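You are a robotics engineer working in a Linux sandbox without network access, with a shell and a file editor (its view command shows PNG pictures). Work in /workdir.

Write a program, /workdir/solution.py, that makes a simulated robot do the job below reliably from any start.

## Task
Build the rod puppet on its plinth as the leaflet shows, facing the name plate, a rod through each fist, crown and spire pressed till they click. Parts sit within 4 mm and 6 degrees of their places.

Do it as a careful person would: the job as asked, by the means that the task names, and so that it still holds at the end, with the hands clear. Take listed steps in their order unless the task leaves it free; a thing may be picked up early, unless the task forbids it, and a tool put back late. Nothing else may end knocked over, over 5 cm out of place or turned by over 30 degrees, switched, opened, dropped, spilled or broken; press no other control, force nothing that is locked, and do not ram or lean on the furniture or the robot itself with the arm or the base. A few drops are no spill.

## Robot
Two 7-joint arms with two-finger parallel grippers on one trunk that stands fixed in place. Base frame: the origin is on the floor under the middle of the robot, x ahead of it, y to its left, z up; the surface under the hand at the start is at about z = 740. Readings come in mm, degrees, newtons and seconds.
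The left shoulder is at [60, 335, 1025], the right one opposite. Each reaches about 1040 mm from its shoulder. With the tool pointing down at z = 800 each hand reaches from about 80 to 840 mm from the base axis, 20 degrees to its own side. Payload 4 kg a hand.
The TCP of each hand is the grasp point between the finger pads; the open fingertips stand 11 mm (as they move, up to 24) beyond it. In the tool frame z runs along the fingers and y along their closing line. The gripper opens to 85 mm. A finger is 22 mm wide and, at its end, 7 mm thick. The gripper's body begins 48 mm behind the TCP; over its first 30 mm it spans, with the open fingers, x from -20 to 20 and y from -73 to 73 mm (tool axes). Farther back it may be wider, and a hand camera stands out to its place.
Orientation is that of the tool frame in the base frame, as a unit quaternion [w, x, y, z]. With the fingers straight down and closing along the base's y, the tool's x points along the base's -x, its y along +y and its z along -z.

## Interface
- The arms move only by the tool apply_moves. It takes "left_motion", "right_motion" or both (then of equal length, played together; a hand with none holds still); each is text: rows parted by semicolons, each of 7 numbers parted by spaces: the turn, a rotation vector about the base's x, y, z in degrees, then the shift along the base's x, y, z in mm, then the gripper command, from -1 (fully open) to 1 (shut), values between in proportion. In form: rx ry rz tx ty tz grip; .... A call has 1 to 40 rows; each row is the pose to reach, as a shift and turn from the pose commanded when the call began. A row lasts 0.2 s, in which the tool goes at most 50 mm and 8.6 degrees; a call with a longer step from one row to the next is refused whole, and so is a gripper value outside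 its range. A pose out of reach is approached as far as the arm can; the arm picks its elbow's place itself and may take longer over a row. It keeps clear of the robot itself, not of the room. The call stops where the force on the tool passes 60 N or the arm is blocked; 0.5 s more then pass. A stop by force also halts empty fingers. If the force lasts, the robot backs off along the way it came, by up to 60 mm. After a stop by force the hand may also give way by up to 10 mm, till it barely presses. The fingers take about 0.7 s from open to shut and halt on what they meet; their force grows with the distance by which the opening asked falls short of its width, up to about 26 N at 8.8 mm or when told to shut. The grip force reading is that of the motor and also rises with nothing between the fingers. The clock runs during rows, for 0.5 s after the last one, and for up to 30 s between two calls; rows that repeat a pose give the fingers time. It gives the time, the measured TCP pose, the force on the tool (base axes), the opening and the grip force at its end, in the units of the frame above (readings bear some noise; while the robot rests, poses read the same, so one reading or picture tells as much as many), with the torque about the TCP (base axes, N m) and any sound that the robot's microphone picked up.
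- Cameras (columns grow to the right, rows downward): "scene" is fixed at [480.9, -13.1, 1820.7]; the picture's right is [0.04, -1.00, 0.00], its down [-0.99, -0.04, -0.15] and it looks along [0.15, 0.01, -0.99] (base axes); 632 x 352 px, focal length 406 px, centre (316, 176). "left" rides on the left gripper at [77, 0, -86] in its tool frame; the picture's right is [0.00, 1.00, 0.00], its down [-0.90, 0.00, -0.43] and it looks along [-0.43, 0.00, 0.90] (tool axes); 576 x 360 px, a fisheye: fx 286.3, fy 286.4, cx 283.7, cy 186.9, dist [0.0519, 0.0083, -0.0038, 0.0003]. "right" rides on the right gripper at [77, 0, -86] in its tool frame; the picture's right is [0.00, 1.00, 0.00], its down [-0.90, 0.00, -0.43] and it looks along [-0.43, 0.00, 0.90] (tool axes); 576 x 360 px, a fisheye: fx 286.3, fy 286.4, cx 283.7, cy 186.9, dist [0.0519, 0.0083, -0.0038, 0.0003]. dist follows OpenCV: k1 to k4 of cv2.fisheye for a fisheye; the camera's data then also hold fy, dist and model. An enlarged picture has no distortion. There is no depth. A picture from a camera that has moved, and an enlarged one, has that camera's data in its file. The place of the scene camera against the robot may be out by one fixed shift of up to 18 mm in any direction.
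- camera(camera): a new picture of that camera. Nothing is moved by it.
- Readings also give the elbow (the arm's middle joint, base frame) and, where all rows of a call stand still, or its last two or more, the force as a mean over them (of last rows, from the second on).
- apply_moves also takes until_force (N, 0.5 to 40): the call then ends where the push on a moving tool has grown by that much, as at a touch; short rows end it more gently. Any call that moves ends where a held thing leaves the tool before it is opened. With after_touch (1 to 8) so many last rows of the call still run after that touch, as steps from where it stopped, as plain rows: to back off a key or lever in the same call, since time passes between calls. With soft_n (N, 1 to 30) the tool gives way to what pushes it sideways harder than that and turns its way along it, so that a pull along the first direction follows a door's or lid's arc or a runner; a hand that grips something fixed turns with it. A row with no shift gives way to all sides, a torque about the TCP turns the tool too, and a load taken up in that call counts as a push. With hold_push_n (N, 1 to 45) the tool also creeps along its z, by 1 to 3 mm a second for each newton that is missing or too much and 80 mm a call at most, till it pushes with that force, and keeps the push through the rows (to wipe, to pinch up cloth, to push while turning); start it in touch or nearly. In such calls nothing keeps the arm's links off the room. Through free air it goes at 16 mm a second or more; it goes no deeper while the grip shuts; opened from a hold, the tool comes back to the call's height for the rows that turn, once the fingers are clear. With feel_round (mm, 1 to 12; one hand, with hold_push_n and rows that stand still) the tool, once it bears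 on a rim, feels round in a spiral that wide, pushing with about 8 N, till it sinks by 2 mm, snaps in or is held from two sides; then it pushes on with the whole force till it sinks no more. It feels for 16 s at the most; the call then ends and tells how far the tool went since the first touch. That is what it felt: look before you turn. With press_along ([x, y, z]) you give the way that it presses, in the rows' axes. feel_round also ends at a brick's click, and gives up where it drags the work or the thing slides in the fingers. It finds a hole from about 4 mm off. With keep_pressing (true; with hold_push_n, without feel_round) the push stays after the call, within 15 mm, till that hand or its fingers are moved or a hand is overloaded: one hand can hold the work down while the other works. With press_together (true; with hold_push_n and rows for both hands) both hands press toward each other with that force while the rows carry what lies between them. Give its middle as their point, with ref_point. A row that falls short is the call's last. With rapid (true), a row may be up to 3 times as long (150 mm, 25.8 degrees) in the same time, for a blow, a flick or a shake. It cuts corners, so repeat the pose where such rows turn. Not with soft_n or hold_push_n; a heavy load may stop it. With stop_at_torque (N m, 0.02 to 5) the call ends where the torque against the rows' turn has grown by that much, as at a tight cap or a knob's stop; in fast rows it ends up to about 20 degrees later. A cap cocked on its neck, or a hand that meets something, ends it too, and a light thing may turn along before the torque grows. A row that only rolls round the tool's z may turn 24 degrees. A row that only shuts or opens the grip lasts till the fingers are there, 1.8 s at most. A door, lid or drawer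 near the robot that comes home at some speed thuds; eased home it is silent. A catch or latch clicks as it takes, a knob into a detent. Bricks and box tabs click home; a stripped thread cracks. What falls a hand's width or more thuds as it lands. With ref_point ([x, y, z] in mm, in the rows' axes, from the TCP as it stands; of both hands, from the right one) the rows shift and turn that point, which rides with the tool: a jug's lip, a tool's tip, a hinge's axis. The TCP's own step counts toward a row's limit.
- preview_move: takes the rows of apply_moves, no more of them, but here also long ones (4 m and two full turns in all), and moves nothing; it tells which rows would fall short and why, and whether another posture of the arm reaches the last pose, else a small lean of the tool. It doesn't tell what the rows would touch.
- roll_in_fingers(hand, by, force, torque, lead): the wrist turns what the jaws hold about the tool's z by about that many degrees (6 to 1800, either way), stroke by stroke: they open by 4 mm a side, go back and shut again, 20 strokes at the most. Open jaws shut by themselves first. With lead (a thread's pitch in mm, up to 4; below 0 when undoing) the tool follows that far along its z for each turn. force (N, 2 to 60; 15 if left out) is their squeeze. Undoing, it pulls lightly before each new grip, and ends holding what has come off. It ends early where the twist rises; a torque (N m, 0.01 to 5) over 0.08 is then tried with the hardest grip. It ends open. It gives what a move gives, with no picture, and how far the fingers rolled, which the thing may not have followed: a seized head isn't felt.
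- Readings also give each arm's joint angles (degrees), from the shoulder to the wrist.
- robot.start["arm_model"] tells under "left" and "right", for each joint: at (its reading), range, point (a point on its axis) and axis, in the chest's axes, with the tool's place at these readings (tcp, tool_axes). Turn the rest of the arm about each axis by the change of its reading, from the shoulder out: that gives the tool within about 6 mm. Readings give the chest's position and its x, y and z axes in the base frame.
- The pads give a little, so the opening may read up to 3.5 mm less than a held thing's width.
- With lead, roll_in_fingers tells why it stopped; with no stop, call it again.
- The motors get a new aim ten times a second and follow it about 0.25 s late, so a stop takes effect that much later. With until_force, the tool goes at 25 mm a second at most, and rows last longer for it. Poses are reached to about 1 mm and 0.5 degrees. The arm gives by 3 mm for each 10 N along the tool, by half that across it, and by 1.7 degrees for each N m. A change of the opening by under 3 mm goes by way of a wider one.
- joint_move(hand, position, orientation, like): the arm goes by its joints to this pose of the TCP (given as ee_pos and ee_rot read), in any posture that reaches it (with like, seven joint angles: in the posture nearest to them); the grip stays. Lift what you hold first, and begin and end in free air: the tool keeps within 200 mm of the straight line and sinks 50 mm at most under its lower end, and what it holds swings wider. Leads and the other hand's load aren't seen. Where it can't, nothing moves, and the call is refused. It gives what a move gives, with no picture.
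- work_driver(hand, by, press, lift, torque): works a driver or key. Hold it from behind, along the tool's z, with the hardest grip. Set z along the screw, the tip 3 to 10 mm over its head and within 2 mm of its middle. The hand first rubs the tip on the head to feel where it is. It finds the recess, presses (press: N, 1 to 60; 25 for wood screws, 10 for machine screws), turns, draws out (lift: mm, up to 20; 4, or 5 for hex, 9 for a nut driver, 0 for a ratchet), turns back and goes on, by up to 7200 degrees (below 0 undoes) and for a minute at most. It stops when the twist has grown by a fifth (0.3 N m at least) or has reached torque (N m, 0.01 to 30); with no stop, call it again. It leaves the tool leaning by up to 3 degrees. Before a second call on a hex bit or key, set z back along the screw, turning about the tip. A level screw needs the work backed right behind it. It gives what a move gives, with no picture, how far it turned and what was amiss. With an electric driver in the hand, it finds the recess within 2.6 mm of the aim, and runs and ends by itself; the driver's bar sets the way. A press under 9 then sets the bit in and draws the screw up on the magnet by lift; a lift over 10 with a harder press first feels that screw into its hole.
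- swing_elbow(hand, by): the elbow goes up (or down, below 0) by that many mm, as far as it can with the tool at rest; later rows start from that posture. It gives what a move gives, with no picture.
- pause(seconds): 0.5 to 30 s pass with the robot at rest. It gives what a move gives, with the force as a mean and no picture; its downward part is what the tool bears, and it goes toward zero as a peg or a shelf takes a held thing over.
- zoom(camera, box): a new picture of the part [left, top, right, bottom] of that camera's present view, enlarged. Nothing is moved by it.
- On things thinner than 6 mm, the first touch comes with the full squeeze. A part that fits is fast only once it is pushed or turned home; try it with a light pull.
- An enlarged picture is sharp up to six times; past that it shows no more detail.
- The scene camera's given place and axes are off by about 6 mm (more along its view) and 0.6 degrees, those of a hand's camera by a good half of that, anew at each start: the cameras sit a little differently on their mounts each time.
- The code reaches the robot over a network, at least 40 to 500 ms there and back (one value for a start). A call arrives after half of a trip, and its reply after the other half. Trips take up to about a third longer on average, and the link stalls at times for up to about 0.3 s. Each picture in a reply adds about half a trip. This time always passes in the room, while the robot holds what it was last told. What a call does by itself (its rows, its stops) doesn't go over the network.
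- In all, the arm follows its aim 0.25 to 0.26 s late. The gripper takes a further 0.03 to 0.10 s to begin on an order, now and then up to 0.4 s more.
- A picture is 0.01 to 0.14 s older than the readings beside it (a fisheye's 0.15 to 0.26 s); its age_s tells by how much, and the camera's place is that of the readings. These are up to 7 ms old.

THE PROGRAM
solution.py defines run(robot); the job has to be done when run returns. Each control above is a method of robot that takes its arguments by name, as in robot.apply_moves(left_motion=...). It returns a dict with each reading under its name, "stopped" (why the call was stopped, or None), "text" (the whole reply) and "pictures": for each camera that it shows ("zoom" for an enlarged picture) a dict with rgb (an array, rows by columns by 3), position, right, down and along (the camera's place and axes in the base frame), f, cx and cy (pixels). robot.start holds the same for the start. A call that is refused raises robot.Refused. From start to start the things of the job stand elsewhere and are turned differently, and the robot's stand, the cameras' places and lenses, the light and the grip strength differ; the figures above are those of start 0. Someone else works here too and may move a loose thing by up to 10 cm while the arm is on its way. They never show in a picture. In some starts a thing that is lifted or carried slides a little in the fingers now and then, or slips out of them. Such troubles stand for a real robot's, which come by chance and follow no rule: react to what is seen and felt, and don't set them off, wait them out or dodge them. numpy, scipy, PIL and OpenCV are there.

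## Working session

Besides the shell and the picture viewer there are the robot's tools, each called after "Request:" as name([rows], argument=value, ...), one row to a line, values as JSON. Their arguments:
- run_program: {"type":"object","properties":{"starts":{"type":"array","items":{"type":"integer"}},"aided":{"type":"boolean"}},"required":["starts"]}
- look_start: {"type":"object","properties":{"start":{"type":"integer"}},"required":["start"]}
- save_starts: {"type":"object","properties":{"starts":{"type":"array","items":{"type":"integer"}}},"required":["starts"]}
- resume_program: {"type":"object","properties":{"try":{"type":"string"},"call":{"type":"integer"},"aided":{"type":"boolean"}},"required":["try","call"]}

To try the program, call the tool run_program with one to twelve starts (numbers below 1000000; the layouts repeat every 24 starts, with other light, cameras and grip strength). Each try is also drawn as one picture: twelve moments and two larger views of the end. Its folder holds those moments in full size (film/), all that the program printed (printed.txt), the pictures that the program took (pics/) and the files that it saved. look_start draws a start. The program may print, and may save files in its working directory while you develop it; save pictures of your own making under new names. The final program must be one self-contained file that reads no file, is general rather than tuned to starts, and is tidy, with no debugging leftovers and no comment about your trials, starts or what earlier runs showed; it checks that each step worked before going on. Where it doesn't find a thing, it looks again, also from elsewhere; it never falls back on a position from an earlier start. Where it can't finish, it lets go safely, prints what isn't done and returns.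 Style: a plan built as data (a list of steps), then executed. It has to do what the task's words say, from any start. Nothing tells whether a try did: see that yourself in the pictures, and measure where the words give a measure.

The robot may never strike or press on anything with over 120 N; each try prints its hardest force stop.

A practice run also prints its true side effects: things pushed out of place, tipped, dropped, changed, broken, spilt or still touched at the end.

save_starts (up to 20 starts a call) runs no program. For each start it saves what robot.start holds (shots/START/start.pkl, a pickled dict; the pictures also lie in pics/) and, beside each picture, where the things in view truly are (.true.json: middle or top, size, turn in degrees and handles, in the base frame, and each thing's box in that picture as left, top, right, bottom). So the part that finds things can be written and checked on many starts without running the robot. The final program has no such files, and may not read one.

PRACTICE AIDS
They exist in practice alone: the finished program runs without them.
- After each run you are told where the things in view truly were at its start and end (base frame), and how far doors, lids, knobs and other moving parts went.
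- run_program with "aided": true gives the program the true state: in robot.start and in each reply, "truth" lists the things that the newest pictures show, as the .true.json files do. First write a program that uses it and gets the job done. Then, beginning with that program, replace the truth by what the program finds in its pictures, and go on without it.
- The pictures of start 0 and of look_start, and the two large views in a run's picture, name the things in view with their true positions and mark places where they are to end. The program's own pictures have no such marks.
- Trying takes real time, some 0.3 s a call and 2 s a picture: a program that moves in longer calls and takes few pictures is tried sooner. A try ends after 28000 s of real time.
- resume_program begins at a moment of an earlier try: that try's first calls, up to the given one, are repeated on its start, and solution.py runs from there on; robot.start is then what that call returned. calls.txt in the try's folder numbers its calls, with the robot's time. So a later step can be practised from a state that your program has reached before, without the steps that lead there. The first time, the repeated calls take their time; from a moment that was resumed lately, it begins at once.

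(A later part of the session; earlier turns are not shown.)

```bash
cd /workdir; cat src/00_head.py src/10_geom.py src/20_shapes.py src/25_models.py
```

```text
"""Builds the rod puppet on its plinth, in the order of the leaflet.

The job is the list PLAN at the end of this file.  Every step finds its part by fitting a model of
it to pictures of the hand cameras, plans a grasp that is clear and in reach at both ends, lines the
part up under the eyes of both hands, feels it home and checks in new pictures that it sits.

Lengths are in mm, angles in degrees, forces in N.  A pose is a 4 x 4 matrix.
"""
import contextlib
import itertools
import math
from collections import Counter
from dataclasses import dataclass, field
from functools import cached_property, lru_cache

import cv2
import numpy as np
from scipy import ndimage
from scipy.spatial import ConvexHull
from scipy.spatial.transform import Rotation


# ---------------------------------------------------------------------------------------- geometry

X, Y, Z = np.eye(3)
norm = np.linalg.norm


def unit(v):
    v = np.asarray(v, float)
    return v / np.sqrt(np.einsum("...i,...i->...", v, v) + 1e-24)[..., None]


def rot(vector):
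    """Rotation matrices of rotation vectors."""
    return Rotation.from_rotvec(vector, degrees=True).as_matrix()


def rotvec(matrix):
    return Rotation.from_matrix(matrix).as_rotvec(degrees=True)


def pose(position=(0, 0, 0), rotation=np.eye(3)):
    position, rotation = np.asarray(position, float), np.asarray(rotation, float)
    T = np.zeros(np.broadcast_shapes(position.shape[:-1], rotation.shape[:-2]) + (4, 4))
    T[..., :3, :3], T[..., :3, 3], T[..., 3, 3] = rotation, position, 1
    return T


def inv(T):
    back = np.swapaxes(T[..., :3, :3], -1, -2)
    return pose(-(back @ T[..., :3, 3:])[..., 0], back)


def place(T, points):
    """Points of a frame in the outer frame; a stack of poses gives a stack of results."""
    points = np.asarray(points, float)
    shift = T[..., :3, 3] if points.ndim == 1 else T[..., None, :3, 3]
    return points @ np.swapaxes(T[..., :3, :3], -1, -2) + shift


def shifted(T, by):
    return pose(T[..., :3, 3] + by, T[..., :3, :3])


def turned(T, vector, about):
    """The pose turned by a rotation vector about a point."""
    R = rot(vector)
    return pose(about - R @ about, R) @ T


def axes_from(z, y):
    """Rotations with this z axis and a y axis as near to y as can be."""
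    z = unit(z)
    x = unit(np.cross(y, z))
    return np.stack([x, np.cross(z, x), z * np.ones_like(x)], -1)


def swing(a, b):
    """The shortest rotation vector that turns direction a into direction b."""
    across = np.cross(a, b)
    if norm(across) < 1e-9:
        across = 1e-9 * np.cross(a, [0.6, 0.48, 0.64])
    return across / norm(across) * math.degrees(math.atan2(norm(across), np.dot(a, b)))


def angle(a, b):
    return np.degrees(np.arccos(np.clip(np.sum(unit(a) * unit(b), -1), -1, 1)))


def heading(azimuth, elevation=0.0):
    a, e = np.radians(azimuth), np.radians(elevation)
    return np.stack(np.broadcast_arrays(np.cos(e) * np.cos(a), np.cos(e) * np.sin(a), np.sin(e)), -1)


def between(A, B, shares):
    """Poses on the straight way from A to B."""
    shares = np.asarray(shares, float)[:, None]
    turn = rot(shares * rotvec(B[:3, :3] @ A[:3, :3].T))
    return pose(A[:3, 3] + shares * (B[:3, 3] - A[:3, 3]), turn @ A[:3, :3])


def gap(A, B):
    """Distance and angle between two poses."""
    return norm(A[:3, 3] - B[:3, 3]), norm(rotvec(A[:3, :3] @ B[:3, :3].T))


# ------------------------------------------------------------------------------- models of the things

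TABLE_Z = 740.0
BLUE, WOOD, RED, GOLD, GREEN, WHITE, BLACK, BROWN, CANE, SEEN = (1 << i for i in range(10))

_angles = np.linspace(0, 2 * np.pi, 48, endpoint=False)
CIRCLE = np.stack([np.cos(_angles), np.sin(_angles)], 1)
SQUARE = np.array([[1, 1], [-1, 1], [-1, -1], [1, -1.0]])


def stack(section, levels, colour, at=np.eye(4)):
    """A solid of scaled copies of a section.  A level is (z, half width[, half depth[, y]]).  The colour
    is one for all, one for each band between levels, or a function of x, y and z."""
    levels = np.array([(*level, level[-1], 0)[:4] if len(level) == 2 else (*level, 0)[:4] for level in levels], float)
    levels = np.vstack([levels[0] * [1, 0, 0, 1], levels, levels[-1] * [1, 0, 0, 1]])
    rings = levels[:, None, :1] * Z + levels[:, None, 3:] * Y + (section * levels[:, None, 1:3]) @ [X, Y]
    if callable(colour):
        return place(at, rings), colour(*np.moveaxis(rings[:-1] + rings[1:], -1, 0) / 2)
    bands = np.pad(np.broadcast_to(colour, len(levels) - 3), 1, "edge")
    return place(at, rings), np.repeat(bands[:, None], len(section), 1)


def lathe(levels, colour, x=0.0, y=0.0):
    return stack(CIRCLE, levels, colour, pose([x, y, 0]))


def block(x, y, half_x, half_y, bottom, top, colour):
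    return stack(SQUARE, [(bottom, half_x, half_y), (top, half_x, half_y)], colour, pose([x, y, 0]))


def limb(a, b, radius_a, radius_b, colour):
    """A tapered rod with round ends."""
    a, b = np.array(a, float), np.array(b, float)
    arc = np.radians([80, 60, 40, 20, 0])
    levels = [(-radius_a * np.sin(t), radius_a * np.cos(t)) for t in arc]
    levels += [(norm(b - a) + radius_b * np.sin(t), radius_b * np.cos(t)) for t in arc[::-1]]
    return stack(CIRCLE[::2], levels, colour, pose(a, rot(swing(Z, unit(b - a)))))


def flat_below(solid):
    return np.maximum(solid[0], [-np.inf, -np.inf, 0]), solid[1]


def drum(bottom, top, radius, fillet):
    """Levels of a cylinder with rounded rims."""
    arc = np.radians([0, 30, 60, 90])
    return ([(bottom + fillet * (1 - np.cos(t)), radius - fillet * (1 - np.sin(t))) for t in arc]
            + [(top - fillet * (1 - np.cos(t)), radius - fillet * (1 - np.sin(t))) for t in arc[::-1]])


def tenon(half_x, half_y, length, colour=WOOD):
    return stack(SQUARE, [(-length, half_x - 1, half_y - 1), (2 - length, half_x, half_y), (1, half_x, half_y)], colour)


def hole(section, x, y, z, half_x, half_y=None, facing=1):
    """The rim of a hole in a level face that looks up (1) or down (-1)."""
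    rim = np.c_[section * [half_x, half_y or half_x] + [x, y], np.full(len(section), z)]
    return np.vstack([rim, rim[:1]]), np.tile(facing * Z, (len(rim), 1))


def paint(solid, spots):
    """A painted line on an upright solid of round section, through spots given as (degrees from its front, z)."""
    rings = solid[0][1:-1]
    spots = np.vstack([np.linspace(a, b, 4, endpoint=False) for a, b in zip(spots, spots[1:])] + [spots[-1]])
    cells = [np.interp(spots[:, 1], rings[:, 0, 2], np.arange(len(rings))), (spots[:, 0] - 90) / 7.5]
    line = np.stack([ndimage.map_coordinates(rings[..., k], cells, order=1, mode="grid-wrap") for k in range(3)], 1)
    return line, unit(line[1:] * [1, 1, 0])


class Shape:
    """A rigid thing's edges, coloured surface and distance field, in its own frame."""

    def __init__(self, solids, lines=(), cell=1.0):
        self.solids, self.lines, self.cell = solids, lines, cell
        corners = np.vstack([rings.reshape(-1, 3) for rings, _ in solids])
        self.low, self.high = corners.min(0), corners.max(0)
        self.centre = (self.low + self.high) / 2
        self.radius = norm(corners - self.centre, axis=1).max()
        self.bulk = ConvexHull(corners).area
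        self.round = all(np.ptp(norm(rings[..., :2], axis=-1), axis=1).max() < 1e-6 and rings.shape[1] > 4
                         for rings, _ in solids)
        self.landmarks = np.outer([self.low[2], self.high[2]], Z) if self.round else corners[::len(corners) // 11]

    @staticmethod
    def _faces(rings):
        after = np.roll(rings, -1, 1)
        return np.cross(after[1:] - rings[:-1], rings[1:] - after[:-1]) / 2

    @cached_property
    def edges(self):
        """Short pieces of edge: middle, run, the normals of both faces, whether it shows as a line
        inside the outline, and its colour."""
        found = []

        def add(a, b, n1, n2, colour, painted):
            colour, painted = (np.broadcast_to(v, a.shape[:-1]).ravel() for v in (colour, painted))
            a, b, n1, n2 = (v.reshape(-1, 3) for v in (a, b, n1, n2))
            bend = np.sum(n1 * n2, 1)
            keep = ((bend < 0.9999) | painted) & (norm(b - a, axis=1) > 1e-3)
            found.append(np.c_[a, b, n1, n2, (bend < 0.72) | painted, colour][keep])

        for rings, colours in self.solids:
            normals = unit(self._faces(rings))
            add(rings[1:-1], np.roll(rings, -1, 1)[1:-1], normals[:-1], normals[1:],
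                colours[:-1] | colours[1:], (colours[:-1] & colours[1:] == 0).all(1, keepdims=True))
            add(rings[:-1], rings[1:], np.roll(normals, 1, 1), normals, colours, False)
        for line, normals in self.lines:
            add(line[:-1], line[1:], normals, normals, 0, True)
        found = np.vstack(found)
        counts = np.ceil(norm(found[:, 3:6] - found[:, :3], axis=1) / self.cell).astype(int)
        share = np.concatenate([(np.arange(n) + 0.5) for n in counts])[:, None]
        found = np.repeat(found, counts, 0)
        run = (found[:, 3:6] - found[:, :3]) / np.repeat(counts, counts)[:, None]
        return (found[:, :3] + share * run, run, found[:, 6:9], found[:, 9:12],
                found[:, 12] > 0, found[:, 13].astype(int))

    @cached_property
    def _skin(self):
        """Random points, normals and colours, evenly and densely spread over every solid."""
        rng, rows = np.random.default_rng(0), []
        for rings, colours in self.solids:
            faces = self._faces(rings)
            area = norm(faces, axis=-1)
            picks = rng.choice(area.size, int(area.sum() * 9 / self.cell ** 2), p=area.ravel() / area.sum())
            i, j = np.divmod(picks, area.shape[1])
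            k = (j + 1) % area.shape[1]
            w0, w1 = (norm(rings[n, k] - rings[n, j], axis=1) for n in (i, i + 1))
            r, s = rng.random((2, len(i)))
            t = (r * (w0 + w1) / (w0 + np.sqrt(w0 ** 2 + r * (w1 ** 2 - w0 ** 2))))[:, None]
            near, far = ((1 - s[:, None]) * rings[n, j] + s[:, None] * rings[n, k] for n in (i, i + 1))
            rows.append(np.c_[(1 - t) * near + t * far, unit(faces[i, j]), colours[i, j]])
        return rng.permutation(np.vstack(rows))

    @cached_property
    def _field(self):
        origin = self.low - 12 * self.cell
        size = np.ceil((self.high - origin) / self.cell).astype(int) + 13
        points = self._skin[:, :3]
        cells = tuple(np.rint((points - origin) / self.cell).astype(int).T)
        owner = np.full(size, -1, np.int32)
        owner[cells] = np.arange(len(points))
        nearest = owner[tuple(ndimage.distance_transform_edt(owner < 0, return_distances=False, return_indices=True))]
        grid = origin + self.cell * np.moveaxis(np.indices(size), 0, -1)
        distance = norm(grid - points[nearest], axis=-1)
        distance[owner >= 0] = 0
        inside = ndimage.binary_erosion(ndimage.binary_fill_holes(owner >= 0), np.ones((3, 3, 3)))
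        return origin, np.where(inside, -distance - self.cell, distance).astype(np.float32)

    def distance(self, points):
        """Distance of points from the surface; negative inside."""
        origin, values = self._field
        cells = np.clip(np.rint((points - origin) / self.cell), 0, np.array(values.shape) - 1).astype(int)
        near = values[cells[..., 0], cells[..., 1], cells[..., 2]]
        beyond = norm(points - origin - cells * self.cell, axis=-1)
        return np.where(beyond > self.cell, np.hypot(near, beyond) + 0.3 * np.minimum(near, beyond), near)

    @cached_property
    def surface(self):
        """Points, normals and colours of the outer surface, in random order."""
        skin = self._skin[:20000]
        skin = skin[self.distance(skin[:, :3]) > -0.5]
        return skin[:, :3], skin[:, 3:6], skin[:, 6].astype(int)

    @cached_property
    def cloud(self):
        """Surface points about 4 mm apart."""
        points = self.surface[0]
        return points[np.unique(np.rint(points / (4 * self.cell)), axis=0, return_index=True)[1]]


# The puppet's frame has its origin on the plinth at the centre hole and its back towards +y.  A part's
# origin is where it rests on the part below: the foot of its bore or the root of its tenon.

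SHOULDER, ELBOW, FIST = np.array([28, 0, 53.2]), np.array([44, 0, -30.0]), np.array([0, -50, 0.0])
WING_SLOT = np.array([0, 30, 39.8])
TRAY_HEIGHT = 20.0

PLINTH = Shape([block(0, -14, 98, 66, -30, 0, BROWN), block(0, -80, 28, 0.4, -23.5, -6.5, GOLD | CANE | BLACK)],
               [hole(CIRCLE, 0, 0, 0, 5.4), hole(CIRCLE, 72, -50, 0, 3.5), hole(CIRCLE, -72, -50, 0, 3.5)], cell=2)

CENTRE_ROD = Shape([lathe([(0, 3.4), (3, 4.9), (221, 4.9), (224, 3.4)], CANE)])

HAND_ROD = Shape([lathe([(0, 1.5), (3, 3), (179, 3)], CANE),
                  lathe([(177.3, 4.2), (179.2, 6.5), (196.7, 6.5), (201, 3)], RED)])

SKIRT = Shape([lathe([(0, 33), (2, 34), (30, 29.5), (93, 20.1), (95, 19.3)], WHITE | WOOD | CANE | BROWN)],
              [hole(CIRCLE, 0, 0, 95, 5.6), hole(CIRCLE, 0, 0, 0, 5.6, facing=-1)])

BELT = Shape([lathe([(0, 19.1), (2, 21.1), (12, 21.1), (14, 19.1)], RED)],
             [hole(CIRCLE, 0, 0, 14, 5.4), hole(CIRCLE, 0, 0, 0, 5.4, facing=-1)])

COLLAR = Shape([lathe([(0, 16.2), (0.7, 16.8), (8, 16.8), (11, 13)], GOLD)],
               [hole(CIRCLE, 0, 0, 11, 5.4), hole(CIRCLE, 0, 0, 0, 5.4, facing=-1)])

TORSO = Shape([stack(np.sign(CIRCLE) * abs(CIRCLE) ** 0.82,
                     [(0, 17, 13), (8, 16.7, 12.7), (16, 17.8, 12.8), (23, 22.1, 13.7), (29, 27.4, 14.5), (35, 33.9, 15.1),
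                      (42, 37.6, 15.3), (48, 37.8, 14.4), (52.5, 37.1, 13.2), (SHOULDER[2], 36.5, 12.6)],
                     lambda x, y, z: np.where((y < 0) & (z - 2 * abs(x) > 22), GREEN | WHITE | GOLD, GREEN)),
               lathe([(52, 13), (59.3, 13), (60, 12.5)], GREEN | WHITE),
               block(0, 23.5, 10, 13.5, 22, WING_SLOT[2], GREEN)],
              [hole(CIRCLE, 0, 0, 60, 5.4), hole(CIRCLE, 0, 0, 0, 5.4, facing=-1), hole(SQUARE, *WING_SLOT, 6.5, 3.2),
               hole(SQUARE, *SHOULDER, 3.4), hole(SQUARE, *SHOULDER * [-1, 1, 1], 3.4)])

_wing_half = np.array([(13.4, 0), (20.6, 4), (29.3, 11), (35.2, 19), (40.7, 29), (44.3, 39), (45.1, 49), (43.5, 52.3),
                       (41.3, 53.3), (36, 54), (33.4, 58.4), (32.7, 63), (31, 68), (29, 68.9), (24, 68), (16.5, 73),
                       (13.3, 78), (6.7, 86)])
WING = Shape([stack(np.vstack([_wing_half, [0, 92.3], _wing_half[::-1] * [-1, 1]]) - [0, 40],
                    [(-4, 0.975), (-3.7, 0.993), (-2.9, 1), (2.9, 1), (3.7, 0.993), (4, 0.975)],
                    [GOLD | RED | GREEN] + [GOLD] * 3 + [GOLD | RED | GREEN], pose([0, 0, 40], rot(X * 90))),
              tenon(6, 2.5, 14)])


def _hair(x, y, z):
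    beyond = np.degrees(np.arctan2(abs(x), -y)) - np.interp(z, [14, 16, 20, 30, 42, 48, 52], [220, 132, 107, 85, 68, 47, -40])
    return np.where(beyond > -8, BLACK, 0) | np.where((beyond < 8) | (z > 56.5), WHITE, 0)


_skull = stack(CIRCLE, [(0, 9.7), (0.5, 10), (11, 10), (14, 10.2, 12.2, -1.8), (17, 11.1, 14.4, -3), (21, 13.2, 18.4, -1.5),
                        (27, 16, 20.3, 0.8), (34, 17.8, 20.2, 2), (41, 18.2, 19.9, 1), (48, 17.8, 18.9, 0.5),
                        (53, 16.3, 17.5, 0.3), (56, 14.8, 16, 0.1)], _hair)
_features = [[(0, 50.2), (25, 48.5), (47, 48), (60, 45.5), (68, 41), (72, 33), (76, 30)],
             [(102, 27), (107, 20), (132, 16), (180, 15)],
             [(11, 36), (21, 38.3), (32, 39.4), (57, 39.6), (42, 36.3), (27, 35.2), (11, 36)],
             [(0, 22.8), (15, 23), (36, 22.4), (28, 20), (15, 18.6), (0, 18.4)]]
HEAD = Shape([_skull,
              limb([0, -17.8, 37], [0, -24.9, 27.2], 2, 2.4, WHITE),
              *(limb([x, 3.3, 33], [x, 3.3, 26.8], 3, 3, BLACK | GOLD) for x in (-16.6, 16.6)),
              lathe([(55, 4.5), (64, 4.5), (66, 3.2)], WOOD)],
             [hole(CIRCLE, 0, 0, 0, 5.3, facing=-1),
              *(paint(_skull, np.multiply(line, [side, 1])) for side in (-1, 1) for line in _features)])

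CROWN = Shape([lathe([(0, 18.5), (1.5, 21), (7, 21), (9.2, 19), (16, 19.4), (22, 18), (27, 13.5), (30, 8.5)],
                     [GOLD] + [GOLD | RED] * 5 + [GOLD]),
               lathe([(29, 3.5), (37, 3.5), (39, 2.3)], WOOD)],
              [hole(CIRCLE, 0, 0, 0, 4.8, facing=-1)])

SPIRE = Shape([lathe([(0, 9), (10, 9), (12.5, 6.4), (17, 7.4), (24, 4.3), (32, 1.1)], RED)])

UPPER_ARM = Shape([flat_below(limb([0, 0, 4.8], [17.2, 0, 4.4], 7.8, 7, GREEN)),
                   limb([17.2, 0, 4.4], [21.7, 0, -11], 7, 6.2, GREEN),
                   lathe(drum(-17, -11, 7.7, 1), GOLD, x=22.3),
                   limb([23.2, 0, -17], [28.1, 0, -37.7], 6, 6.1, WHITE),
                   limb([28.1, 0, -37.7], [38, 0, -37.7], 6.1, 5.4, WHITE),
                   lathe(drum(ELBOW[2] - 15, ELBOW[2], 8.5, 1.3), WHITE, x=ELBOW[0]),
                   tenon(3, 3, 14)],
                  [hole(SQUARE, *ELBOW, 3.4), hole(SQUARE, *ELBOW - 15 * Z, 3.4, facing=-1)])

FOREARM = Shape([lathe(drum(0, 13, 8, 2), WHITE),
                 limb([0, -2, 6.5], [0, -40, 6.5], 6.3, 4.7, WHITE),
                 stack(CIRCLE, drum(33, 38.7, 6.2, 1), GOLD, pose([0, 0, 6.5], rot(X * 90))),
                 lathe(drum(1.5, 11.5, 9, 2.3), WHITE, y=FIST[1]),
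                 *(limb([3.9 * k, -58, 7.2], [4.4 * k, 3.7 * abs(k) - 66.5, 9], 2, 1.5, WHITE) for k in (-1.2, -0.4, 0.4, 1.2)),
                 tenon(3, 3, 14)],
                [hole(CIRCLE, *FIST + 11.5 * Z, 5.2), hole(CIRCLE, *FIST + 1.5 * Z, 5.2, facing=-1)])

BODY_TRAY = Shape([block(0, 0, 115, 70, 0, TRAY_HEIGHT, WOOD),
                   lathe([(19, 13), (62, 13), (62, 5.6), (TRAY_HEIGHT, 5.6)], WOOD, 85, 42)], cell=2)

LIMB_TRAY = Shape([block(0, 0, 115, 85, 0, TRAY_HEIGHT, WOOD),
                   *(lathe([(19, 10), (59, 10), (59, 3.6), (TRAY_HEIGHT, 3.6)], WOOD, x, 62) for x in (-85, -20)),
                   *(stack(SQUARE, [(19, 7), (top, 7), (top, 3.5), (top - 15, 3.5)], WOOD, pose([x, y, 0]))
                     for x, y, top in ((-85, 0, 37.5), (-25, 0, 37.5), (38, 45, 72), (38, -35, 72)))], cell=1.5)

LEAFLET = Shape([stack(np.array([(0, 0), (210, 0), (150, 263), (0, 6.0)]), [(-210, 1), (210, 1)], WHITE,
                       pose(rotation=np.stack([Y, Z, X], 1)))], cell=5)

# The places for the parts on their trays.
HOMES = {CENTRE_ROD: (BODY_TRAY, [(85, 42, 20)]), TORSO: (BODY_TRAY, [(-61, -37, 20)]),
         WING: (BODY_TRAY, [(-65, 42, 20)]), HEAD: (BODY_TRAY, [(44, -38, 20)]),
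         HAND_ROD: (LIMB_TRAY, [(-85, 62, 20), (-20, 62, 20)]),
         FOREARM: (LIMB_TRAY, [(-85, 0, 37.5), (-25, 0, 37.5)]),
         UPPER_ARM: (LIMB_TRAY, [(38, 45, 72), (38, -35, 72)])}
```

```bash
cd /workdir; cat src/60_scene.py src/90_plan.py
```

```text
# ------------------------------------------------------------------------------------------- scene

WORK_AREA = np.array([660, -70, 760.0])
UNSEEN = Shape([block(750, -50, 330, 560, TABLE_Z, 990, WOOD), block(1000, -100, 150, 330, TABLE_Z, 1130, WOOD)], cell=15)
FOUND, SEEN_WELL, GONE = 0.45, 0.55, -0.55

# How a load may slip: drops, each with a turn about the tool's axes, and the spread of shift and turn round each.
SLIPS = [(list(itertools.product((0, 10, 20, 30), [0], (0, -18, 18, -36, 36), [0])), [4, 1, 4], [2, 6, 2]),
         (list(itertools.product([0], (0, -17, 17, -34, 34), [0], (0, -17, 17, -34, 34))), [2, 1.5, 2], [7, 7, 7])]


def box_round(point, half, height=40):
    return point + np.array(list(itertools.product((-half, half), (-half, half), (-height / 2, height / 2))))


def extent(*bodies, margin=8):
    return np.vstack([place(body.pose, body.shape.cloud) + side * margin for body in bodies for side in (-1, 1)])


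def standing(shape):
    """How far a thing that stands upright may be from a first guess."""
    return spread([2 * shape.cell, 2 * shape.cell, 1], [0.3, 0.3, 2])


def on_table(T):
    return pose([*T[:2, 3], TABLE_Z], rot(swing(T[:3, 2], Z)) @ T[:3, :3])


def overlaps(shape, T, bodies):
    points = place(T, shape.surface[0][:100])
    return any(np.mean(body.distance(points) < 2) > 0.4 for body in bodies)


class Scene:
    """Both hands, and all that their cameras have shown of the things on the table."""

    def __init__(self, robot, parts):
        self.parts = parts
        self.plinth, self.leaflet = Body("plinth", PLINTH), Body("leaflet", LEAFLET)
        self.trays = [Body("limb tray", LIMB_TRAY), Body("body tray", BODY_TRAY)]
        self.unseen = Body("what hasn't been seen", UNSEEN, np.eye(4))
        self.things = [self.plinth, self.leaflet, *self.trays, *parts]
        self.built, self.table, self.surveys = [], None, 0
        self.hands = [Hand(robot, side, self.things + [self.unseen]) for side in ("left", "right")]
        self.hands[0].other, self.hands[1].other = self.hands[::-1]

    @property
    def known(self):
        return [b for b in self.things if b.pose is not None]

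    @property
    def loose(self):
        return [b for b in self.known if b in self.parts and b not in self.built + [hand.load for hand in self.hands]]

    def pictures(self, *boxes):
        """New views from both hands, enlarged to hold each of these sets of points."""
        self.hands[0].rest()
        return [view for box in boxes for hand in self.hands if (view := hand.camera.view(box))]

    def riders(self, tray):
        """The parts that a tray carries."""
        return [b for b in self.loose if b.centre[2] > TABLE_Z + TRAY_HEIGHT + 3
                and np.all(abs(place(inv(tray.pose), b.centre))[:2] < tray.shape.high[:2])]

    def locate(self, spreads, views):
        """Fits bodies to views, and notes how the loads among them sit in the fingers.  A body that
        matches poorly stays where it was thought to be."""
        before = {body: body.pose for body in self.known}
        fits = fit(spreads, views, self.known, play=1.5)
        for body in spreads:
            for member in body.group if fits[body].match < FOUND else ():
                member.pose = before[member]
        for hand in self.hands:
            if hand.load in spreads:
                hand.hold = inv(hand.tool) @ hand.load.pose
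        return fits

    def seek_load(self, hand, views):
        """Finds a load anew that may have slid down between the pads or swung about them, or else twisted."""
        part, axes, rng = hand.load, hand.tool[:3, :3], np.random.default_rng(0)
        others = [b for b in self.known if b is not part]
        evidence = Evidence(views, others, self.table)
        pivot = place(hand.tool, np.vstack([hand.pinched(part.shape, part.pose), 10 * Z]).mean(0))
        down = axes[:, 1] * axes[2, 1] - Z
        best = evidence.weigh(part, [part.pose], spread([2, 0.5, 2], [1, 3, 1], axes, part.centre - pivot), 1.5)
        for moves, shifts, turns in SLIPS:
            root, scored = spread(shifts, turns, axes, part.centre - pivot), []
            for drop, *turn in moves:
                trial = Body(part.name, part.shape, shifted(turned(part.pose, axes @ turn, pivot), down * drop))
                change, score = coarse_fit([trial], views, [trial, *others], root, rng)
                scored.append((score, nudged(trial.pose, change, trial.centre)))
            poses = [T for _, T in sorted(scored, key=lambda pair: -pair[0]) if hand.spans(part.shape, T)][:3]
            slid = evidence.weigh(part, poses, root / 2, 1.5)
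            if slid.quality > best.quality and hand.spans(part.shape, slid.pose):
                way = norm(place(slid.pose - part.pose, part.shape.landmarks), axis=1).mean()
                if slid.quality > best.quality + min(0.02 + 0.004 * way, 0.09):
                    best, part.pose, hand.hold = slid, slid.pose, inv(hand.tool) @ slid.pose
            if best.match > 0.76:
                return

    def missed(self, views, bodies):
        """Those of the bodies whose places these views show empty."""
        def gone(body):
            evidence = Evidence(showing(views, body), [b for b in self.known if b is not body])
            trial = Body(body.name, body.shape, body.pose)
            return (evidence.agreement(body.shape, body.pose[None])[0] < GONE
                    and fit({trial: standing(body.shape)}, evidence.views, evidence.known)[trial].match < 0.7)

        return [body for body in bodies if gone(body)]

    def park(self, hand, avoid=None):
        """Takes a hand up to its own side of the table."""
        poses = hand.viewpoints(WORK_AREA + 330 * hand.chain.outward * Y,
                                heading(np.array([-12, 10, -35]) * hand.chain.outward, -52), [440, 520])
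        hand.go(poses[:, None], margin=20, avoid=avoid)

    def park_both(self):
        """Parks both hands, in whichever order they get past each other."""
        for hand in self.hands + self.hands[:1]:
            with contextlib.suppress(NoWay):
                self.park(hand)

    def go(self, hand, ways, costs, margin=MARGIN, avoid=None):
        """Takes a hand to the start of the cheapest way; a free other hand makes room if need be."""
        try:
            return hand.go(ways, costs, margin, avoid)
        except NoWay:
            if hand.other.load:
                raise
        self.park(hand.other)
        return hand.go(ways, costs, margin, avoid)

    @staticmethod
    def _pictures(hand, *boxes):
        hand.rest()
        return [view for box in boxes if (view := hand.camera.view(box))]

    def visit(self, hand, point, azimuth, elevation, *boxes, distance=440):
        """Views from about this direction, whole (None) or enlarged; none if it is out of reach."""
        azimuth, elevation = azimuth * hand.chain.outward + 17 * math.sin(2 * self.surveys), elevation + self.surveys
        turns = np.array([0, -10, 10, -25, 25])
        poses = hand.viewpoints(point, heading(azimuth + turns, elevation), [distance, distance + 40])
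        try:
            hand.go(poses[:, None], np.repeat(abs(turns) / 25, len(poses) // len(turns)), margin=10)
        except NoWay:
            return []
        return self._pictures(hand, *boxes)

    def survey(self, seats_in_use=()):
        """Looks at the whole table, from other places each time, and finds every loose thing anew."""
        middle, views = box_round(WORK_AREA, 170), []
        sides = {hand: WORK_AREA + 300 * hand.chain.outward * Y for hand in self.hands}
        for hand in self.hands:
            views += self.visit(hand, sides[hand], -12, -52, None)
        for hand in self.hands:
            views += self.visit(hand, WORK_AREA, -60, -55, None, middle)
            views += self.visit(hand, WORK_AREA, 0, -84, None, middle, box_round(sides[hand], 170))
            views += self.visit(hand, WORK_AREA, 5, -48, None, middle)
            views += self.visit(hand, sides[hand], -12, -52, box_round(sides[hand], 190))
        self.surveys += 1
        if self.table is None:
            for hand in self.hands:
                hand.camera.balance(views)
            self.table = Evidence(views, []).table_sides()
        self.built = [part for part in self.built if part.pose is not None]
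        loose = [part for part in self.parts if part not in self.built and all(part is not h.load for h in self.hands)]
        before = {body: body.pose for body in self.things}
        seen_before = [(body.shape, body.pose) for body in self.known]
        seats = {part: inv(self.plinth.pose) @ part.pose for part in self.built}
        for body in (self.plinth, self.leaflet, *self.trays, *loose, *seats):
            body.pose = None
        self._find([self.plinth], views, seen_before, 4 if self.unseen.pose is not None else 0.5)
        if self.plinth.pose is None:
            for body in self.things:
                body.pose = before[body]
            raise Lost("the plinth wasn't found")
        for part, seat in seats.items():
            part.pose = self.plinth.pose @ seat
        if self.unseen.pose is not None:
            self._calibrate(views, (4, 1.5))
        self._find([self.leaflet, *self.trays], views, seen_before)
        for tray in self.trays:
            if tray.pose is not None and any(HOMES.get(part.shape, [None])[0] is tray.shape for part in loose):
                hand = max(self.hands, key=lambda h: h.chain.outward * tray.centre[1])
                for azimuth, elevation in ((0, -80), (30, -55), (-45, -55)):
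                    views += self.visit(hand, tray.centre, azimuth, elevation, box_round(tray.centre, 150))
        homes = [(shape, tray.pose @ pose(home)) for shape, (holder, places) in HOMES.items() for home in places
                 for tray in self.trays if tray.shape is holder and tray.pose is not None]
        self._find(loose, views, seen_before + homes + [(shape, self.plinth.pose @ seat) for shape, seat in seats_in_use])
        for body in (self.leaflet, *self.trays):
            if body.pose is None and self.unseen.pose is not None:
                raise Lost(f"the {body.name} wasn't found")
            if body.pose is None:
                body.pose = before[body]
        if self.unseen.pose is not None:
            self.unseen.pose = None
            self._calibrate(views + self._close_ups(), (2.5, 1))

    def _close_ups(self):
        """Near views of the plinth from both hands, each turned another way."""
        views, top = [], place(self.plinth.pose, PLINTH.cloud)
        for hand in self.hands:
            point = self.plinth.pose[:3, 3]
            views += self.visit(hand, point, 0, -82, top, distance=210)
            with contextlib.suppress(NoWay):
                hand.go(turned(hand.tool, np.outer([100, -100, 70, -70], Z), point)[:, None], [0, 0, 2, 2], margin=15)
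                views += self._pictures(hand, top)
            views += self.visit(hand, point, -45, -50, top, distance=220)
            self.park(hand)
        return views

    def _find(self, bodies, views, expected, play=0.5):
        """Finds bodies, the large ones first: where they are expected, else standing anywhere, else lying anyhow."""
        for searching in (False, True):
            for body in sorted(bodies, key=lambda b: -b.shape.bulk):
                hints = [T for shape, T in expected if shape is body.shape and not overlaps(shape, T, self.known)]
                if body.pose is not None or not (searching or hints):
                    continue
                evidence = Evidence(views, self.known, self.table)
                best = evidence.weigh(body, hints, standing(body.shape), play)
                if searching:
                    best = max(best, self._seek(evidence, body, hints, play))
                if best.sure or searching and best.quality > FOUND:
                    upended = body.shape in (BELT, CENTRE_ROD) and best.pose[2, 2] < 0
                    body.pose = best.pose @ turned(np.eye(4), X * 180 * upended, body.shape.centre)
                    if body in self.trays:
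                        body.pose = on_table(body.pose)

    def _seek(self, evidence, body, hints, play):
        """The best place for a body in the parts of the table that show its colours."""
        best, shape = Find(), body.shape
        upright, lying = evidence.leads(shape, True), evidence.leads(shape, False)
        for _ in range(6):
            best = max(best, self._fit_standing(evidence, body, next(upright, ()), play))
            if body in self.parts and not best.sure:
                poses, hints = [*next(lying, ()), *evidence.climb(shape, np.reshape(hints, (-1, 4, 4)), ANY_WAY)], []
                fallen = evidence.polish(body, evidence.weigh(body, poses, spread(2, 5)), spread(1.5, 4))
                best = fallen if fallen.quality > best.quality + 0.04 else best
            if best.sure or best.quality > (0.6 if body in self.parts else FOUND):
                break
        return best

    def _fit_standing(self, evidence, body, poses, play):
        shape = body.shape
        if body is self.plinth or body in self.trays:
            poses = [*poses[:2], *(turned(T, Z * 180, place(T, shape.centre)) for T in poses[:1])]
        best = evidence.weigh(body, poses, standing(shape), play)
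        if body not in self.parts or best.quality > FOUND:
            best = evidence.polish(body, best, standing(shape), play)
        if best.quality and (body is self.plinth or body in self.trays):
            either = best.pose, turned(best.pose, Z * 180, place(best.pose, shape.centre))
            best = evidence.weigh(body, [max(either, key=lambda T: self._rightness(evidence, shape, T, play))],
                                  standing(shape), play)
        return best

    @staticmethod
    def _rightness(evidence, shape, T, play):
        """How well a board is turned: the plinth shows it by its holes and plate, a tray by its load."""
        board = Body("", shape, T)
        if shape is PLINTH:
            return fit({board: standing(shape)}, showing(evidence.views, board), evidence.known, play)[board].match
        return sum(evidence.agreement(part, T @ pose(places)).sum() for part, (tray, places) in HOMES.items() if tray is shape)

    def _calibrate(self, views, doubts):
        """Corrects the cameras' places so that all views agree on the plinth."""
        others = [b for b in self.known if b is not self.plinth]
        for doubt in doubts:
            sightings = []
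            for view in showing(views, self.plinth):
                alone = Body("plinth", PLINTH, self.plinth.pose)
                found = fit({alone: spread([doubt] * 3, [doubt / 4] * 3)}, [view], others)[alone]
                sightings.append((view, alone.pose, found))
            calibrate(self.plinth, sightings)
            for view in views:
                view.pose = view.given @ view.camera.correction

# -------------------------------------------------------------------------------------------- plan

@dataclass
class Step:
    """One part and its seat in the puppet's frame.  'through' names what it has to enter on its way
    down, each with the height above the seat at which they meet."""
    name: str
    shape: Shape
    position: tuple
    through: dict
    yaw: float = 0.0
    tenon: bool = False
    clicks: bool = False

    @property
    def seat(self):
        return pose(self.position, rot(Z * self.yaw))

    @property
    def rise(self):
        return max(self.through.values())

    @property
    def mate(self):
        """The name of what the part rests in."""
        return list(self.through)[-1]

    @property
    def touch(self):
        """The force that counts as a touch on the way in."""
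        return 2.5 if self.tenon else 4.0

    @property
    def tip(self):
        """The point of the part that goes in first."""
        return -Z * self.rise * self.tenon

    def covers(self, other):
        """Whether this part, once fitted, bars the other's way to its seat."""
        stacked = self.mate == other.mate == "centre rod" and self.position[2] > other.position[2]
        return stacked or other.name in self.through


PLAN = [
    Step("centre rod", CENTRE_ROD, (0, 0, -25), {"plinth": 25}),
    Step("skirt", SKIRT, (0, 0, 0), {"centre rod": 199}),
    Step("belt", BELT, (0, 0, 95), {"centre rod": 104}),
    Step("torso", TORSO, (0, 0, 109), {"centre rod": 90}),
    Step("wing", WING, (0, 30, 148.8), {"torso": 14}, tenon=True),
    Step("collar", COLLAR, (0, 0, 169), {"centre rod": 30}),
    Step("left upper arm", UPPER_ARM, (28, 0, 162.2), {"torso": 14}, tenon=True),
    Step("right upper arm", UPPER_ARM, (-28, 0, 162.2), {"torso": 14}, yaw=180, tenon=True),
    Step("left forearm", FOREARM, (72, 0, 132.2), {"left upper arm": 14}, tenon=True),
    Step("right forearm", FOREARM, (-72, 0, 132.2), {"right upper arm": 14}, tenon=True),
    Step("left hand rod", HAND_ROD, (72, -50, -22), {"left forearm": 165.7, "plinth": 22}),
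    Step("right hand rod", HAND_ROD, (-72, -50, -22), {"right forearm": 165.7, "plinth": 22}),
    Step("head", HEAD, (0, 0, 180), {"centre rod": 19}),
    Step("crown", CROWN, (0, 0, 236), {"head": 10}, clicks=True),
    Step("spire", SPIRE, (0, 0, 266), {"crown": 9}, clicks=True),
]
STEPS = {step.name: step for step in PLAN}
SEATS = {"plinth": np.eye(4), **{step.name: step.seat for step in PLAN}}
```

```bash
cd /workdir; sed -n 1,340p src/95_work.py
```

```text
# -------------------------------------------------------------------------------------------- work

HOVER, CLOSE, NEAR, ENTRY = 38.0, 12.0, 5.0, 6.0
MOST_HANDOVERS, ATTEMPTS = 3, 7
TOUCH, CLICK_FORCES = 4.0, (12, 20, 30)
WELL = (2.2, 3.5)
SIGHTLINES = heading(np.arange(-120, 121, 20)[:, None], [-15, -30, -45, -60]).reshape(-1, 3)
GLANCES = (0, -27, 27)
MEETING_SPOTS = [(540, 0, 1060), (520, 110, 1000), (520, -110, 1000), (560, 0, 1150)]
TRAY_MOVES = np.array(list(itertools.product((0, -25, -50, -75, -100, -125, 25), (0, -30, 30, -60, 60), (0, -14, 14, -28, 28))))
TAPS = [(0, 0, 0), (0, 0, 0), (1.4, 0, 0), (-1.4, 0, 0), (0, 1.4, 0), (0, -1.4, 0)]


def in_hand(hand, scale=1.0):
    """How far a load may sit otherwise in the fingers than it is thought to."""
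    arm = hand.load.centre - hand.tool[:3, 3]
    return scale * spread([2.5, 1.2, 2.5], np.array([4, 5, 4]) * min(1, 60 / (norm(arm) + 1)), hand.tool[:3, :3], arm)


def leverage(tools):
    """What it costs that these grasps lie off a tenon's axis, where a push on it tilts it."""
    return norm(place(tools, 14 * Z)[:, :2], axis=-1) / 10


def offset(shape, T, seat):
    """How far a part at this pose is from a seat, in mm and degrees."""
    turn = angle(T[:3, 2], seat[:3, 2]) if shape.round else gap(T, seat)[1]
    return norm(place(T, shape.centre) - place(seat, shape.centre)), turn


@dataclass
class Offer:
    """The grasps by which a hand can take a part; for each its ways there, their costs and the cost of going on."""
    hand: Hand
    part: Body
    tools: np.ndarray
    widths: np.ndarray
    ways: np.ndarray
    costs: np.ndarray
    onward: np.ndarray

    @property
    def totals(self):
        return self.costs + self.onward[:, None]


class Builder:
    """Carries out the steps of the plan."""

    def __init__(self, robot):
        self.setbacks = Trouble, robot.Refused, ValueError
        self.scene = Scene(robot, [Body(step.name, step.shape) for step in PLAN])
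        self.hands, self.plinth = self.scene.hands, self.scene.plinth
        self.bodies = {body.name: body for body in self.scene.things}
        self.rng = np.random.default_rng(0)
        self.troubles, self.doubts, self.tray_homes, self.clicked = {Lost}, 0, {}, set()

    def seat(self, step):
        return self.plinth.pose @ step.seat

    def others(self, *bodies):
        return [b for b in self.scene.known if b not in bodies]

    def varied(self, costs):
        """The costs, shaken the more the oftener the present step has gone wrong."""
        return costs + min(self.doubts, 3) * self.rng.random(np.shape(costs))

    # Choosing hands and grasps

    def placings(self, step, hand, tools, widths):
        """The ways to fit a part by these grasps, and their costs."""
        ways, costs = place_ways(hand, step.shape, self.seat(step), step.rise + HOVER, tools, widths,
                                 self.others(self.bodies[step.name]))
        return ways, costs + step.tenon * leverage(tools)[:, None]

    def placings_as_held(self, step, hand):
        return [v[0] for v in self.placings(step, hand, inv(hand.hold)[None], [hand.width])]

    def takings(self, step, hand, handovers):
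        """The best grasps by which a hand could fit a part, or pass it on for so many more handovers:
        tool poses, openings and costs."""
        tools, widths, costs = grasps(step.shape)
        if not handovers:
            costs = costs + self.placings(step, hand, tools, widths)[1].min(1)
        turns = spins(step.shape)[::3]
        rows = shortlist(tools, costs, 60 // min(len(turns), 4), 2.2 if handovers else 1)
        tools, widths, costs = tools[rows], widths[rows], costs[rows]
        if handovers:
            costs = costs + passing_costs(tools, widths, *self.takings(step, hand.other, handovers - 1))
        rows = np.repeat(np.flatnonzero(np.isfinite(costs)), len(turns))
        return np.tile(turns, (len(rows) // len(turns), 1, 1)) @ tools[rows], widths[rows], costs[rows]

    def lift(self, step, part):
        """How far a part has to be raised to come free."""
        return max(LIFT, step.rise + HOVER) if norm((part.pose - self.seat(step))[:2, 3]) < 10 else LIFT

    def pickings(self, step):
        """The offer of a hand and a part with which a step goes best."""
        parts, offers = [p for p in self.scene.loose if p.shape is step.shape], []
        if not parts:
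            raise Lost(f"the {step.name} wasn't found")
        for part, hand in itertools.product(parts, self.hands):
            tools, widths, own = grasps_for(part)
            ways, costs = pick_ways(hand, part, self.lift(step, part), tools, widths, self.scene.known)
            costs += self.varied(own)[:, None]
            if len(rows := shortlist(tools, costs.min(1), 500, 0.4)):
                onward = self.placings(step, hand, tools[rows], widths[rows])[1].min(1)
                offers.append(Offer(hand, part, tools[rows], widths[rows], ways[rows], costs[rows], onward))
        for handovers, hand in itertools.product(range(MOST_HANDOVERS), self.hands):
            best = min([offer.totals.min() for offer in offers], default=0)
            least = (handovers + 1) * (HANDOVER_COST + 3) + 4 * handovers
            hopeful = [offer for offer in offers if offer.hand is hand and offer.costs.min() + least < best]
            takings = hopeful and self.takings(step, hand.other, handovers)
            for offer in hopeful:
                rows = shortlist(offer.tools, offer.costs.min(1), 30)
                passing = passing_costs(offer.tools[rows], offer.widths[rows], *takings)
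                offer.onward[rows] = np.minimum(offer.onward[rows], passing)
        if not any(np.isfinite(offer.totals).any() for offer in offers):
            raise NoWay(f"no hand can pick up the {step.name}")
        return min(offers, key=lambda offer: offer.totals.min())

    # The second hand as an eye

    @staticmethod
    def best_way(hand, ways, costs):
        """The number of the way that a hand would take, and its spheres along it."""
        for best, _, spheres in hand.choices(ways, costs, MARGIN):
            return best, spheres
        raise NoWay(f"the {hand.side} hand finds no clear way")

    def watch(self, hand, sights, spheres, rival=None):
        """Puts a hand clear of the other's spheres along its way, where its camera has a good view of
        some bodies, each given with a point that matters.  It looks across the view of a rival eye,
        or else across its own present one."""
        focus = np.mean([point for _, point in sights], 0)
        busy = swept(spheres, 45)
        solids = self.others(hand.other.load, *(body for body, _ in sights))
        now, patches = hand.camera.pose, []
        for body, point in sights:
            points, normals = place(body.pose, body.shape.surface[0][:1500]), body.shape.surface[1][:1500]
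            near = np.argsort(norm(points - point, axis=1))[:300:5]
            patches.append((points[near], normals[near] @ body.pose[:3, :3].T))

        def blindness(eye):
            sameness = abs(unit(focus - eye) @ unit(focus - (now[:3, 3] if rival is None else rival)))
            if rival is None and sameness > 0.85:
                return np.inf
            cost = (7 if rival is None else 3) * sameness
            for points, normals in patches:
                facing = np.sum(normals * unit(eye - points), 1) > 0.2
                cost += 6 * np.mean(np.r_[hidden((points + 3 * normals)[facing], eye, solids, spheres[0]), 1])
            crossing = max((focus - eye)[1] * hand.chain.outward, 0)
            return cost + abs(angle(eye - focus, Z) - 60) / 25 + max(norm(focus - eye), 300) / 250 + crossing / 150

        poses = hand.viewpoints(focus, SIGHTLINES, [250, 330, 430], GLANCES).reshape(-1, 12 * len(GLANCES), 4, 4)
        poses = poses[hand.reaches(poses.reshape(-1, 1, 4, 4)).reshape(len(poses), -1).any(1)]
        costs = self.varied([blindness(eye) for eye in (poses[:, 0] @ hand.camera.mount)[:, :3, 3]])
        poses, costs = poses.reshape(-1, 4, 4), np.add.outer(costs, np.tile(np.abs(GLANCES) / 50, 12)).ravel()
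        if (angle(focus - now[:3, 3], now[:3, :3] @ rot(X * 14) @ Z) < 25 and apart(hand.spheres(), busy) > 0
                and not self.doubts):
            poses, costs = np.concatenate([poses, hand.tool[None]]), np.r_[costs, blindness(now[:3, 3]) - 1.5]
        hand.open()
        try:
            self.scene.go(hand, poses[:, None], costs, 15, busy)
        except NoWay:
            self.scene.park(hand, busy)

    # Taking hold

    def grip(self, hand, part, grasp, width):
        """From a little way back, closes the fingers on a part."""
        way, missed = backed(part.pose @ grasp, [40, 20, 8, 0]), Trouble if part is hand.other.load else Lost
        if finger_room(way[None], width + FINGER_PLAY, self.others(part))[0] < 0:
            raise Trouble(f"the fingers have no room at the {part.name}")
        hand.slide(way[0], width + FINGER_PLAY, step=12, settle=3)
        hand.slide(way[2], step=4, settle=0, until_force=5)
        for _ in range(4):
            if hand.slide(shifted(way[3], -hand.lag), step=2, until_force=5)["stopped"] or gap(hand.tool, way[3])[0] < 1.2:
                break
        if gap(hand.tool, way[3])[0] > 3:
            hand.slide(way[0], step=8)
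            raise missed(f"the fingers met something on their way to the {part.name}")
        hand.slide(opening=0)
        if not max(width - 5, EMPTY) < hand.width < width + 1.6:
            hand.slide(opening=max(width, hand.width) + FINGER_PLAY, settle=3)
            hand.slide(way[0], step=8)
            raise missed(f"the fingers didn't close on the {part.name}")
        hand.load, hand.hold, hand.clicked = part, inv(hand.tool) @ part.pose, False

    def approach(self, hand, thing, ways, widths, costs):
        """Goes the cheapest of the ways to a thing and looks at it from close by.  Gives the grasp and its width."""
        ways, widths, costs = ways.reshape(-1, 3, 4, 4), np.repeat(widths, costs.size // len(widths)), costs.ravel()
        hand.open()
        best, spheres = self.best_way(hand, ways, costs)
        site = ways[best, 1, :3, 3]
        self.watch(hand.other, [(thing, site)], spheres, (ways[best, 0] @ hand.camera.mount)[:3, 3])
        near = [b for b in self.scene.loose if norm((b.centre - site)[:2]) < 230]
        if near and not self.doubts:
            for body in self.scene.missed(self.scene.pictures(extent(*near)), near):
                raise Lost(f"the {body.name} isn't where it was")
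        best = self.scene.go(hand, ways, costs)
        grasp, views = inv(thing.pose) @ ways[best, 1], self.scene.pictures(extent(thing, margin=12))
        if (self.scene.locate({thing: spread([2.5, 2.5, 1.5], [2, 2, 3])}, views)[thing].match < SEEN_WELL
                or self.scene.missed(views, [thing])):
            thing.pose = None
            raise Lost(f"the {thing.name} isn't where it was")
        return grasp, widths[best]

    def pick(self, step):
        """Picks up a part for the step, and tells which hand has it."""
        try:
            offer = self.pickings(step)
        except NoWay:
            self.make_room(step)
            offer = self.pickings(step)
        hand, part = offer.hand, self.bodies[step.name]
        part.pose, offer.part.pose = offer.part.pose, part.pose
        lift = self.lift(step, part)
        self.grip(hand, part, *self.approach(hand, part, offer.ways, offer.widths, offer.totals))
        hand.slide(shifted(hand.aim, lift * Z), step=6)
        return hand

    # Sliding a tray

    def make_room(self, step):
        """Slides a tray as little as will let a hand get at a part that stands on it or lies by it."""
        offers = []
        for part, tray in itertools.product(self.scene.loose, self.scene.trays):
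            if part.shape is not step.shape or tray.pose is None or tray.distance(part.centre) > 70:
                continue
            tools, widths, own = grasps_for(part)
            room = finger_room(backed(part.pose @ tools, [0]), widths, [])
            rows = shortlist(tools, np.where((room > 1) | step.shape.round, own, np.inf), 90)
            tools, widths = tools[rows], widths[rows]
            onward = {hand: own[rows] + np.minimum(self.placings(step, hand, tools, widths)[1].min(1), 2 * HANDOVER_COST)
                      for hand in self.hands}
            cargo = [tray, *self.scene.riders(tray)]
            for x, y, turn in TRAY_MOVES[1:]:
                move, cost = shifted(turned(np.eye(4), Z * turn, tray.centre), [x, y, 0]), math.hypot(x, y) / 25 + abs(turn) / 14
                if cost + 4 < min((offer[0] for offer in offers), default=np.inf) and self.slides_freely(cargo, move):
                    after = {b: Body(b.name, b.shape, move @ b.pose) if b in cargo else b for b in self.scene.known}
                    cost += self.varied(min(np.min(pick_ways(hand, after[part], LIFT, tools, widths, list(after.values()))[1]
                                                   .min(1) + onward[hand]) for hand in self.hands))
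                    offers += [(cost, tray, move @ tray.pose)] * bool(np.isfinite(cost))
        for _, tray, target in sorted(offers, key=lambda offer: offer[0])[:6]:
            with contextlib.suppress(NoWay):
                self.tray_homes.setdefault(tray, tray.pose)
                return self.slide_tray(tray, target)
        raise Lost(f"no hand can get at the {step.name}")

    def slides_freely(self, cargo, move):
        """Whether a tray and what it carries stay on the table and come no nearer than 8 mm to anything."""
        points, tray = np.vstack([place(body.pose, body.shape.cloud[::2]) for body in cargo]), cargo[0].pose
        way = place(between(tray, move @ tray, [0, 0.25, 0.5, 0.75, 1]) @ inv(tray), points)
        free = clearance(way, self.others(*cargo), 8.0, False)
        return free[1:].min() >= free[0] and Evidence([], [], self.scene.table).overhang(way[-1]).max() < 0

    def slide_tray(self, tray, target):
        """Slides a tray by one of its posts to this pose."""
        cargo, (tools, widths, own) = [tray, *self.scene.riders(tray)], grasps(tray.shape)
        there, back = (np.stack([backed(T, [BACK_OFF])[:, 0], T, U], 1) for T, U in itertools.permutations([tray.pose @ tools, target @ tools]))
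        costs = {hand: self.varied(own) + way_costs(hand, there, [0], [0, 8, 20, 40, BACK_OFF], widths, self.others(tray))
                 + way_costs(hand, back, [0], [0, 8, 20, 40, BACK_OFF], widths, self.others(*cargo)) for hand in self.hands}
        hand = min(costs, key=lambda h: costs[h].min())
        seats = {body: inv(tray.pose) @ body.pose for body in cargo[1:]}
        self.grip(hand, tray, *self.approach(hand, tray, there, widths, costs[hand]))
        hand.carry(shifted(target, Z * (tray.pose[2, 3] - target[2, 3] + 0.5)), step=3, until_force=15)
        hand.let_go()
        for body, seat in seats.items():
            body.pose = tray.pose @ seat
        evidence = Evidence(self.scene.pictures(extent(*cargo, margin=25)), self.others(*cargo), self.scene.table)
        found = evidence.polish(tray, evidence.weigh(tray, [tray.pose], standing(tray.shape), 1.5), standing(tray.shape), 1.5)
        if found.quality < FOUND:
            raise Lost(f"the {tray.name} can't be made out")
        for body, seat in {**seats, tray: np.eye(4)}.items():
            body.pose = on_table(found.pose) @ seat

    def put_trays_back(self):
        for tray, home in self.tray_homes.items():
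            if tray.pose is not None and np.any(np.greater(gap(tray.pose, home), (28, 16))):
                if self.slides_freely([tray, *self.scene.riders(tray)], home @ inv(tray.pose)):
                    self.slide_tray(tray, home)

    # Changing grasps

    def relay(self, step, hand):
        """Passes the load from hand to hand till it is held in a grasp that serves; tells which hand has it."""
        for _ in range(MOST_HANDOVERS + 1):
            ways, costs = self.placings_as_held(step, hand)
            direct = next((costs[best] for best, _, _ in hand.choices(ways, costs, MARGIN)), np.inf)
            if direct < 16 + 3 * self.doubts:
                break
            for handovers in range(MOST_HANDOVERS):
                tools, widths, costs = self.takings(step, hand.other, handovers)
                costs = self.varied(costs + sharing_costs(inv(hand.hold), hand.width, tools, widths, 3))
                rows = np.argsort(costs)[:min(10, np.sum(costs + HANDOVER_COST < direct))]
                if len(rows) or np.isfinite(direct):
                    break
            else:
                raise Stuck(f"neither hand can fit the {step.name} as it is held")
            if not len(rows):
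                break
            hand = self.hand_over(hand, tools[rows], widths[rows], costs[rows])
        return hand

    def hand_over(self, giver, tools, widths, costs):
        """Passes the load to the other hand, which takes it by one of these grasps."""
        taker, part = giver.other, giver.load
        pointings = heading(-giver.chain.outward * np.array([[20], [45], [70], [95]]), [10, -15, -40, -65]).reshape(-1, 1, 3)
        turns = axes_from(pointings, np.cross(pointings, Z)) @ rot(Z * np.arange(0, 360, 30.0)[:, None])
        gives = backed(pose(np.reshape(MEETING_SPOTS, (-1, 1, 3)), turns.reshape(-1, 3, 3)).reshape(-1, 4, 4), [0, BACK_OFF])
        effort = giver.efforts(gives)[0].min(1)
        gives = gives[np.argsort(effort)[:300]]
        takes = backed(gives[:, :1] @ giver.hold @ tools, [BACK_OFF, 0])
        totals = np.array([taker.efforts(ways)[0].min(1) for ways in takes]) + costs + self.varied(np.zeros((len(takes), 1)))
        totals[clearance(moved(takes[:, :, 0], gripper(85)), self.others(part)) < 15] = np.inf
        busy = swept(self.best_way(giver, gives, totals.min(1))[1], 35)
        taker.open()
        self.scene.park(taker, busy)
        meeting = giver.go(gives, totals.min(1), 25)
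        best = taker.go(takes[meeting, :, :1], totals[meeting], 3)
        views = self.scene.pictures(extent(part, margin=22))
        self.scene.seek_load(giver, views)
        if self.scene.locate({part: in_hand(giver)}, views)[part].match < FOUND:
            raise Trouble(f"the {part.name} can't be made out in the fingers")
        if np.isinf(sharing_costs(inv(giver.hold), giver.width, tools[[best]], widths[[best]], 1)[0]):
            raise Trouble(f"the {part.name} has slid in the fingers")
        self.grip(taker, part, tools[best], widths[best])
        giver.let_go()
        return taker

    def set_down(self, hand):
        """Lays the load on a free spot of the table."""
        part, shape = hand.load, hand.load.shape
        spots = SPOTS[::5, ::5].reshape(-1, 3) + Z * (TABLE_Z + 10)
        spots = spots[Evidence([], [], self.scene.table).overhang(spots) < -shape.radius - 40]
        spots = spots[clearance(spots[:, None], self.others(part), 200.0, False) > shape.radius + 25]
        if not len(spots):
            raise NoWay(f"there is no room to lay the {part.name} down")
```

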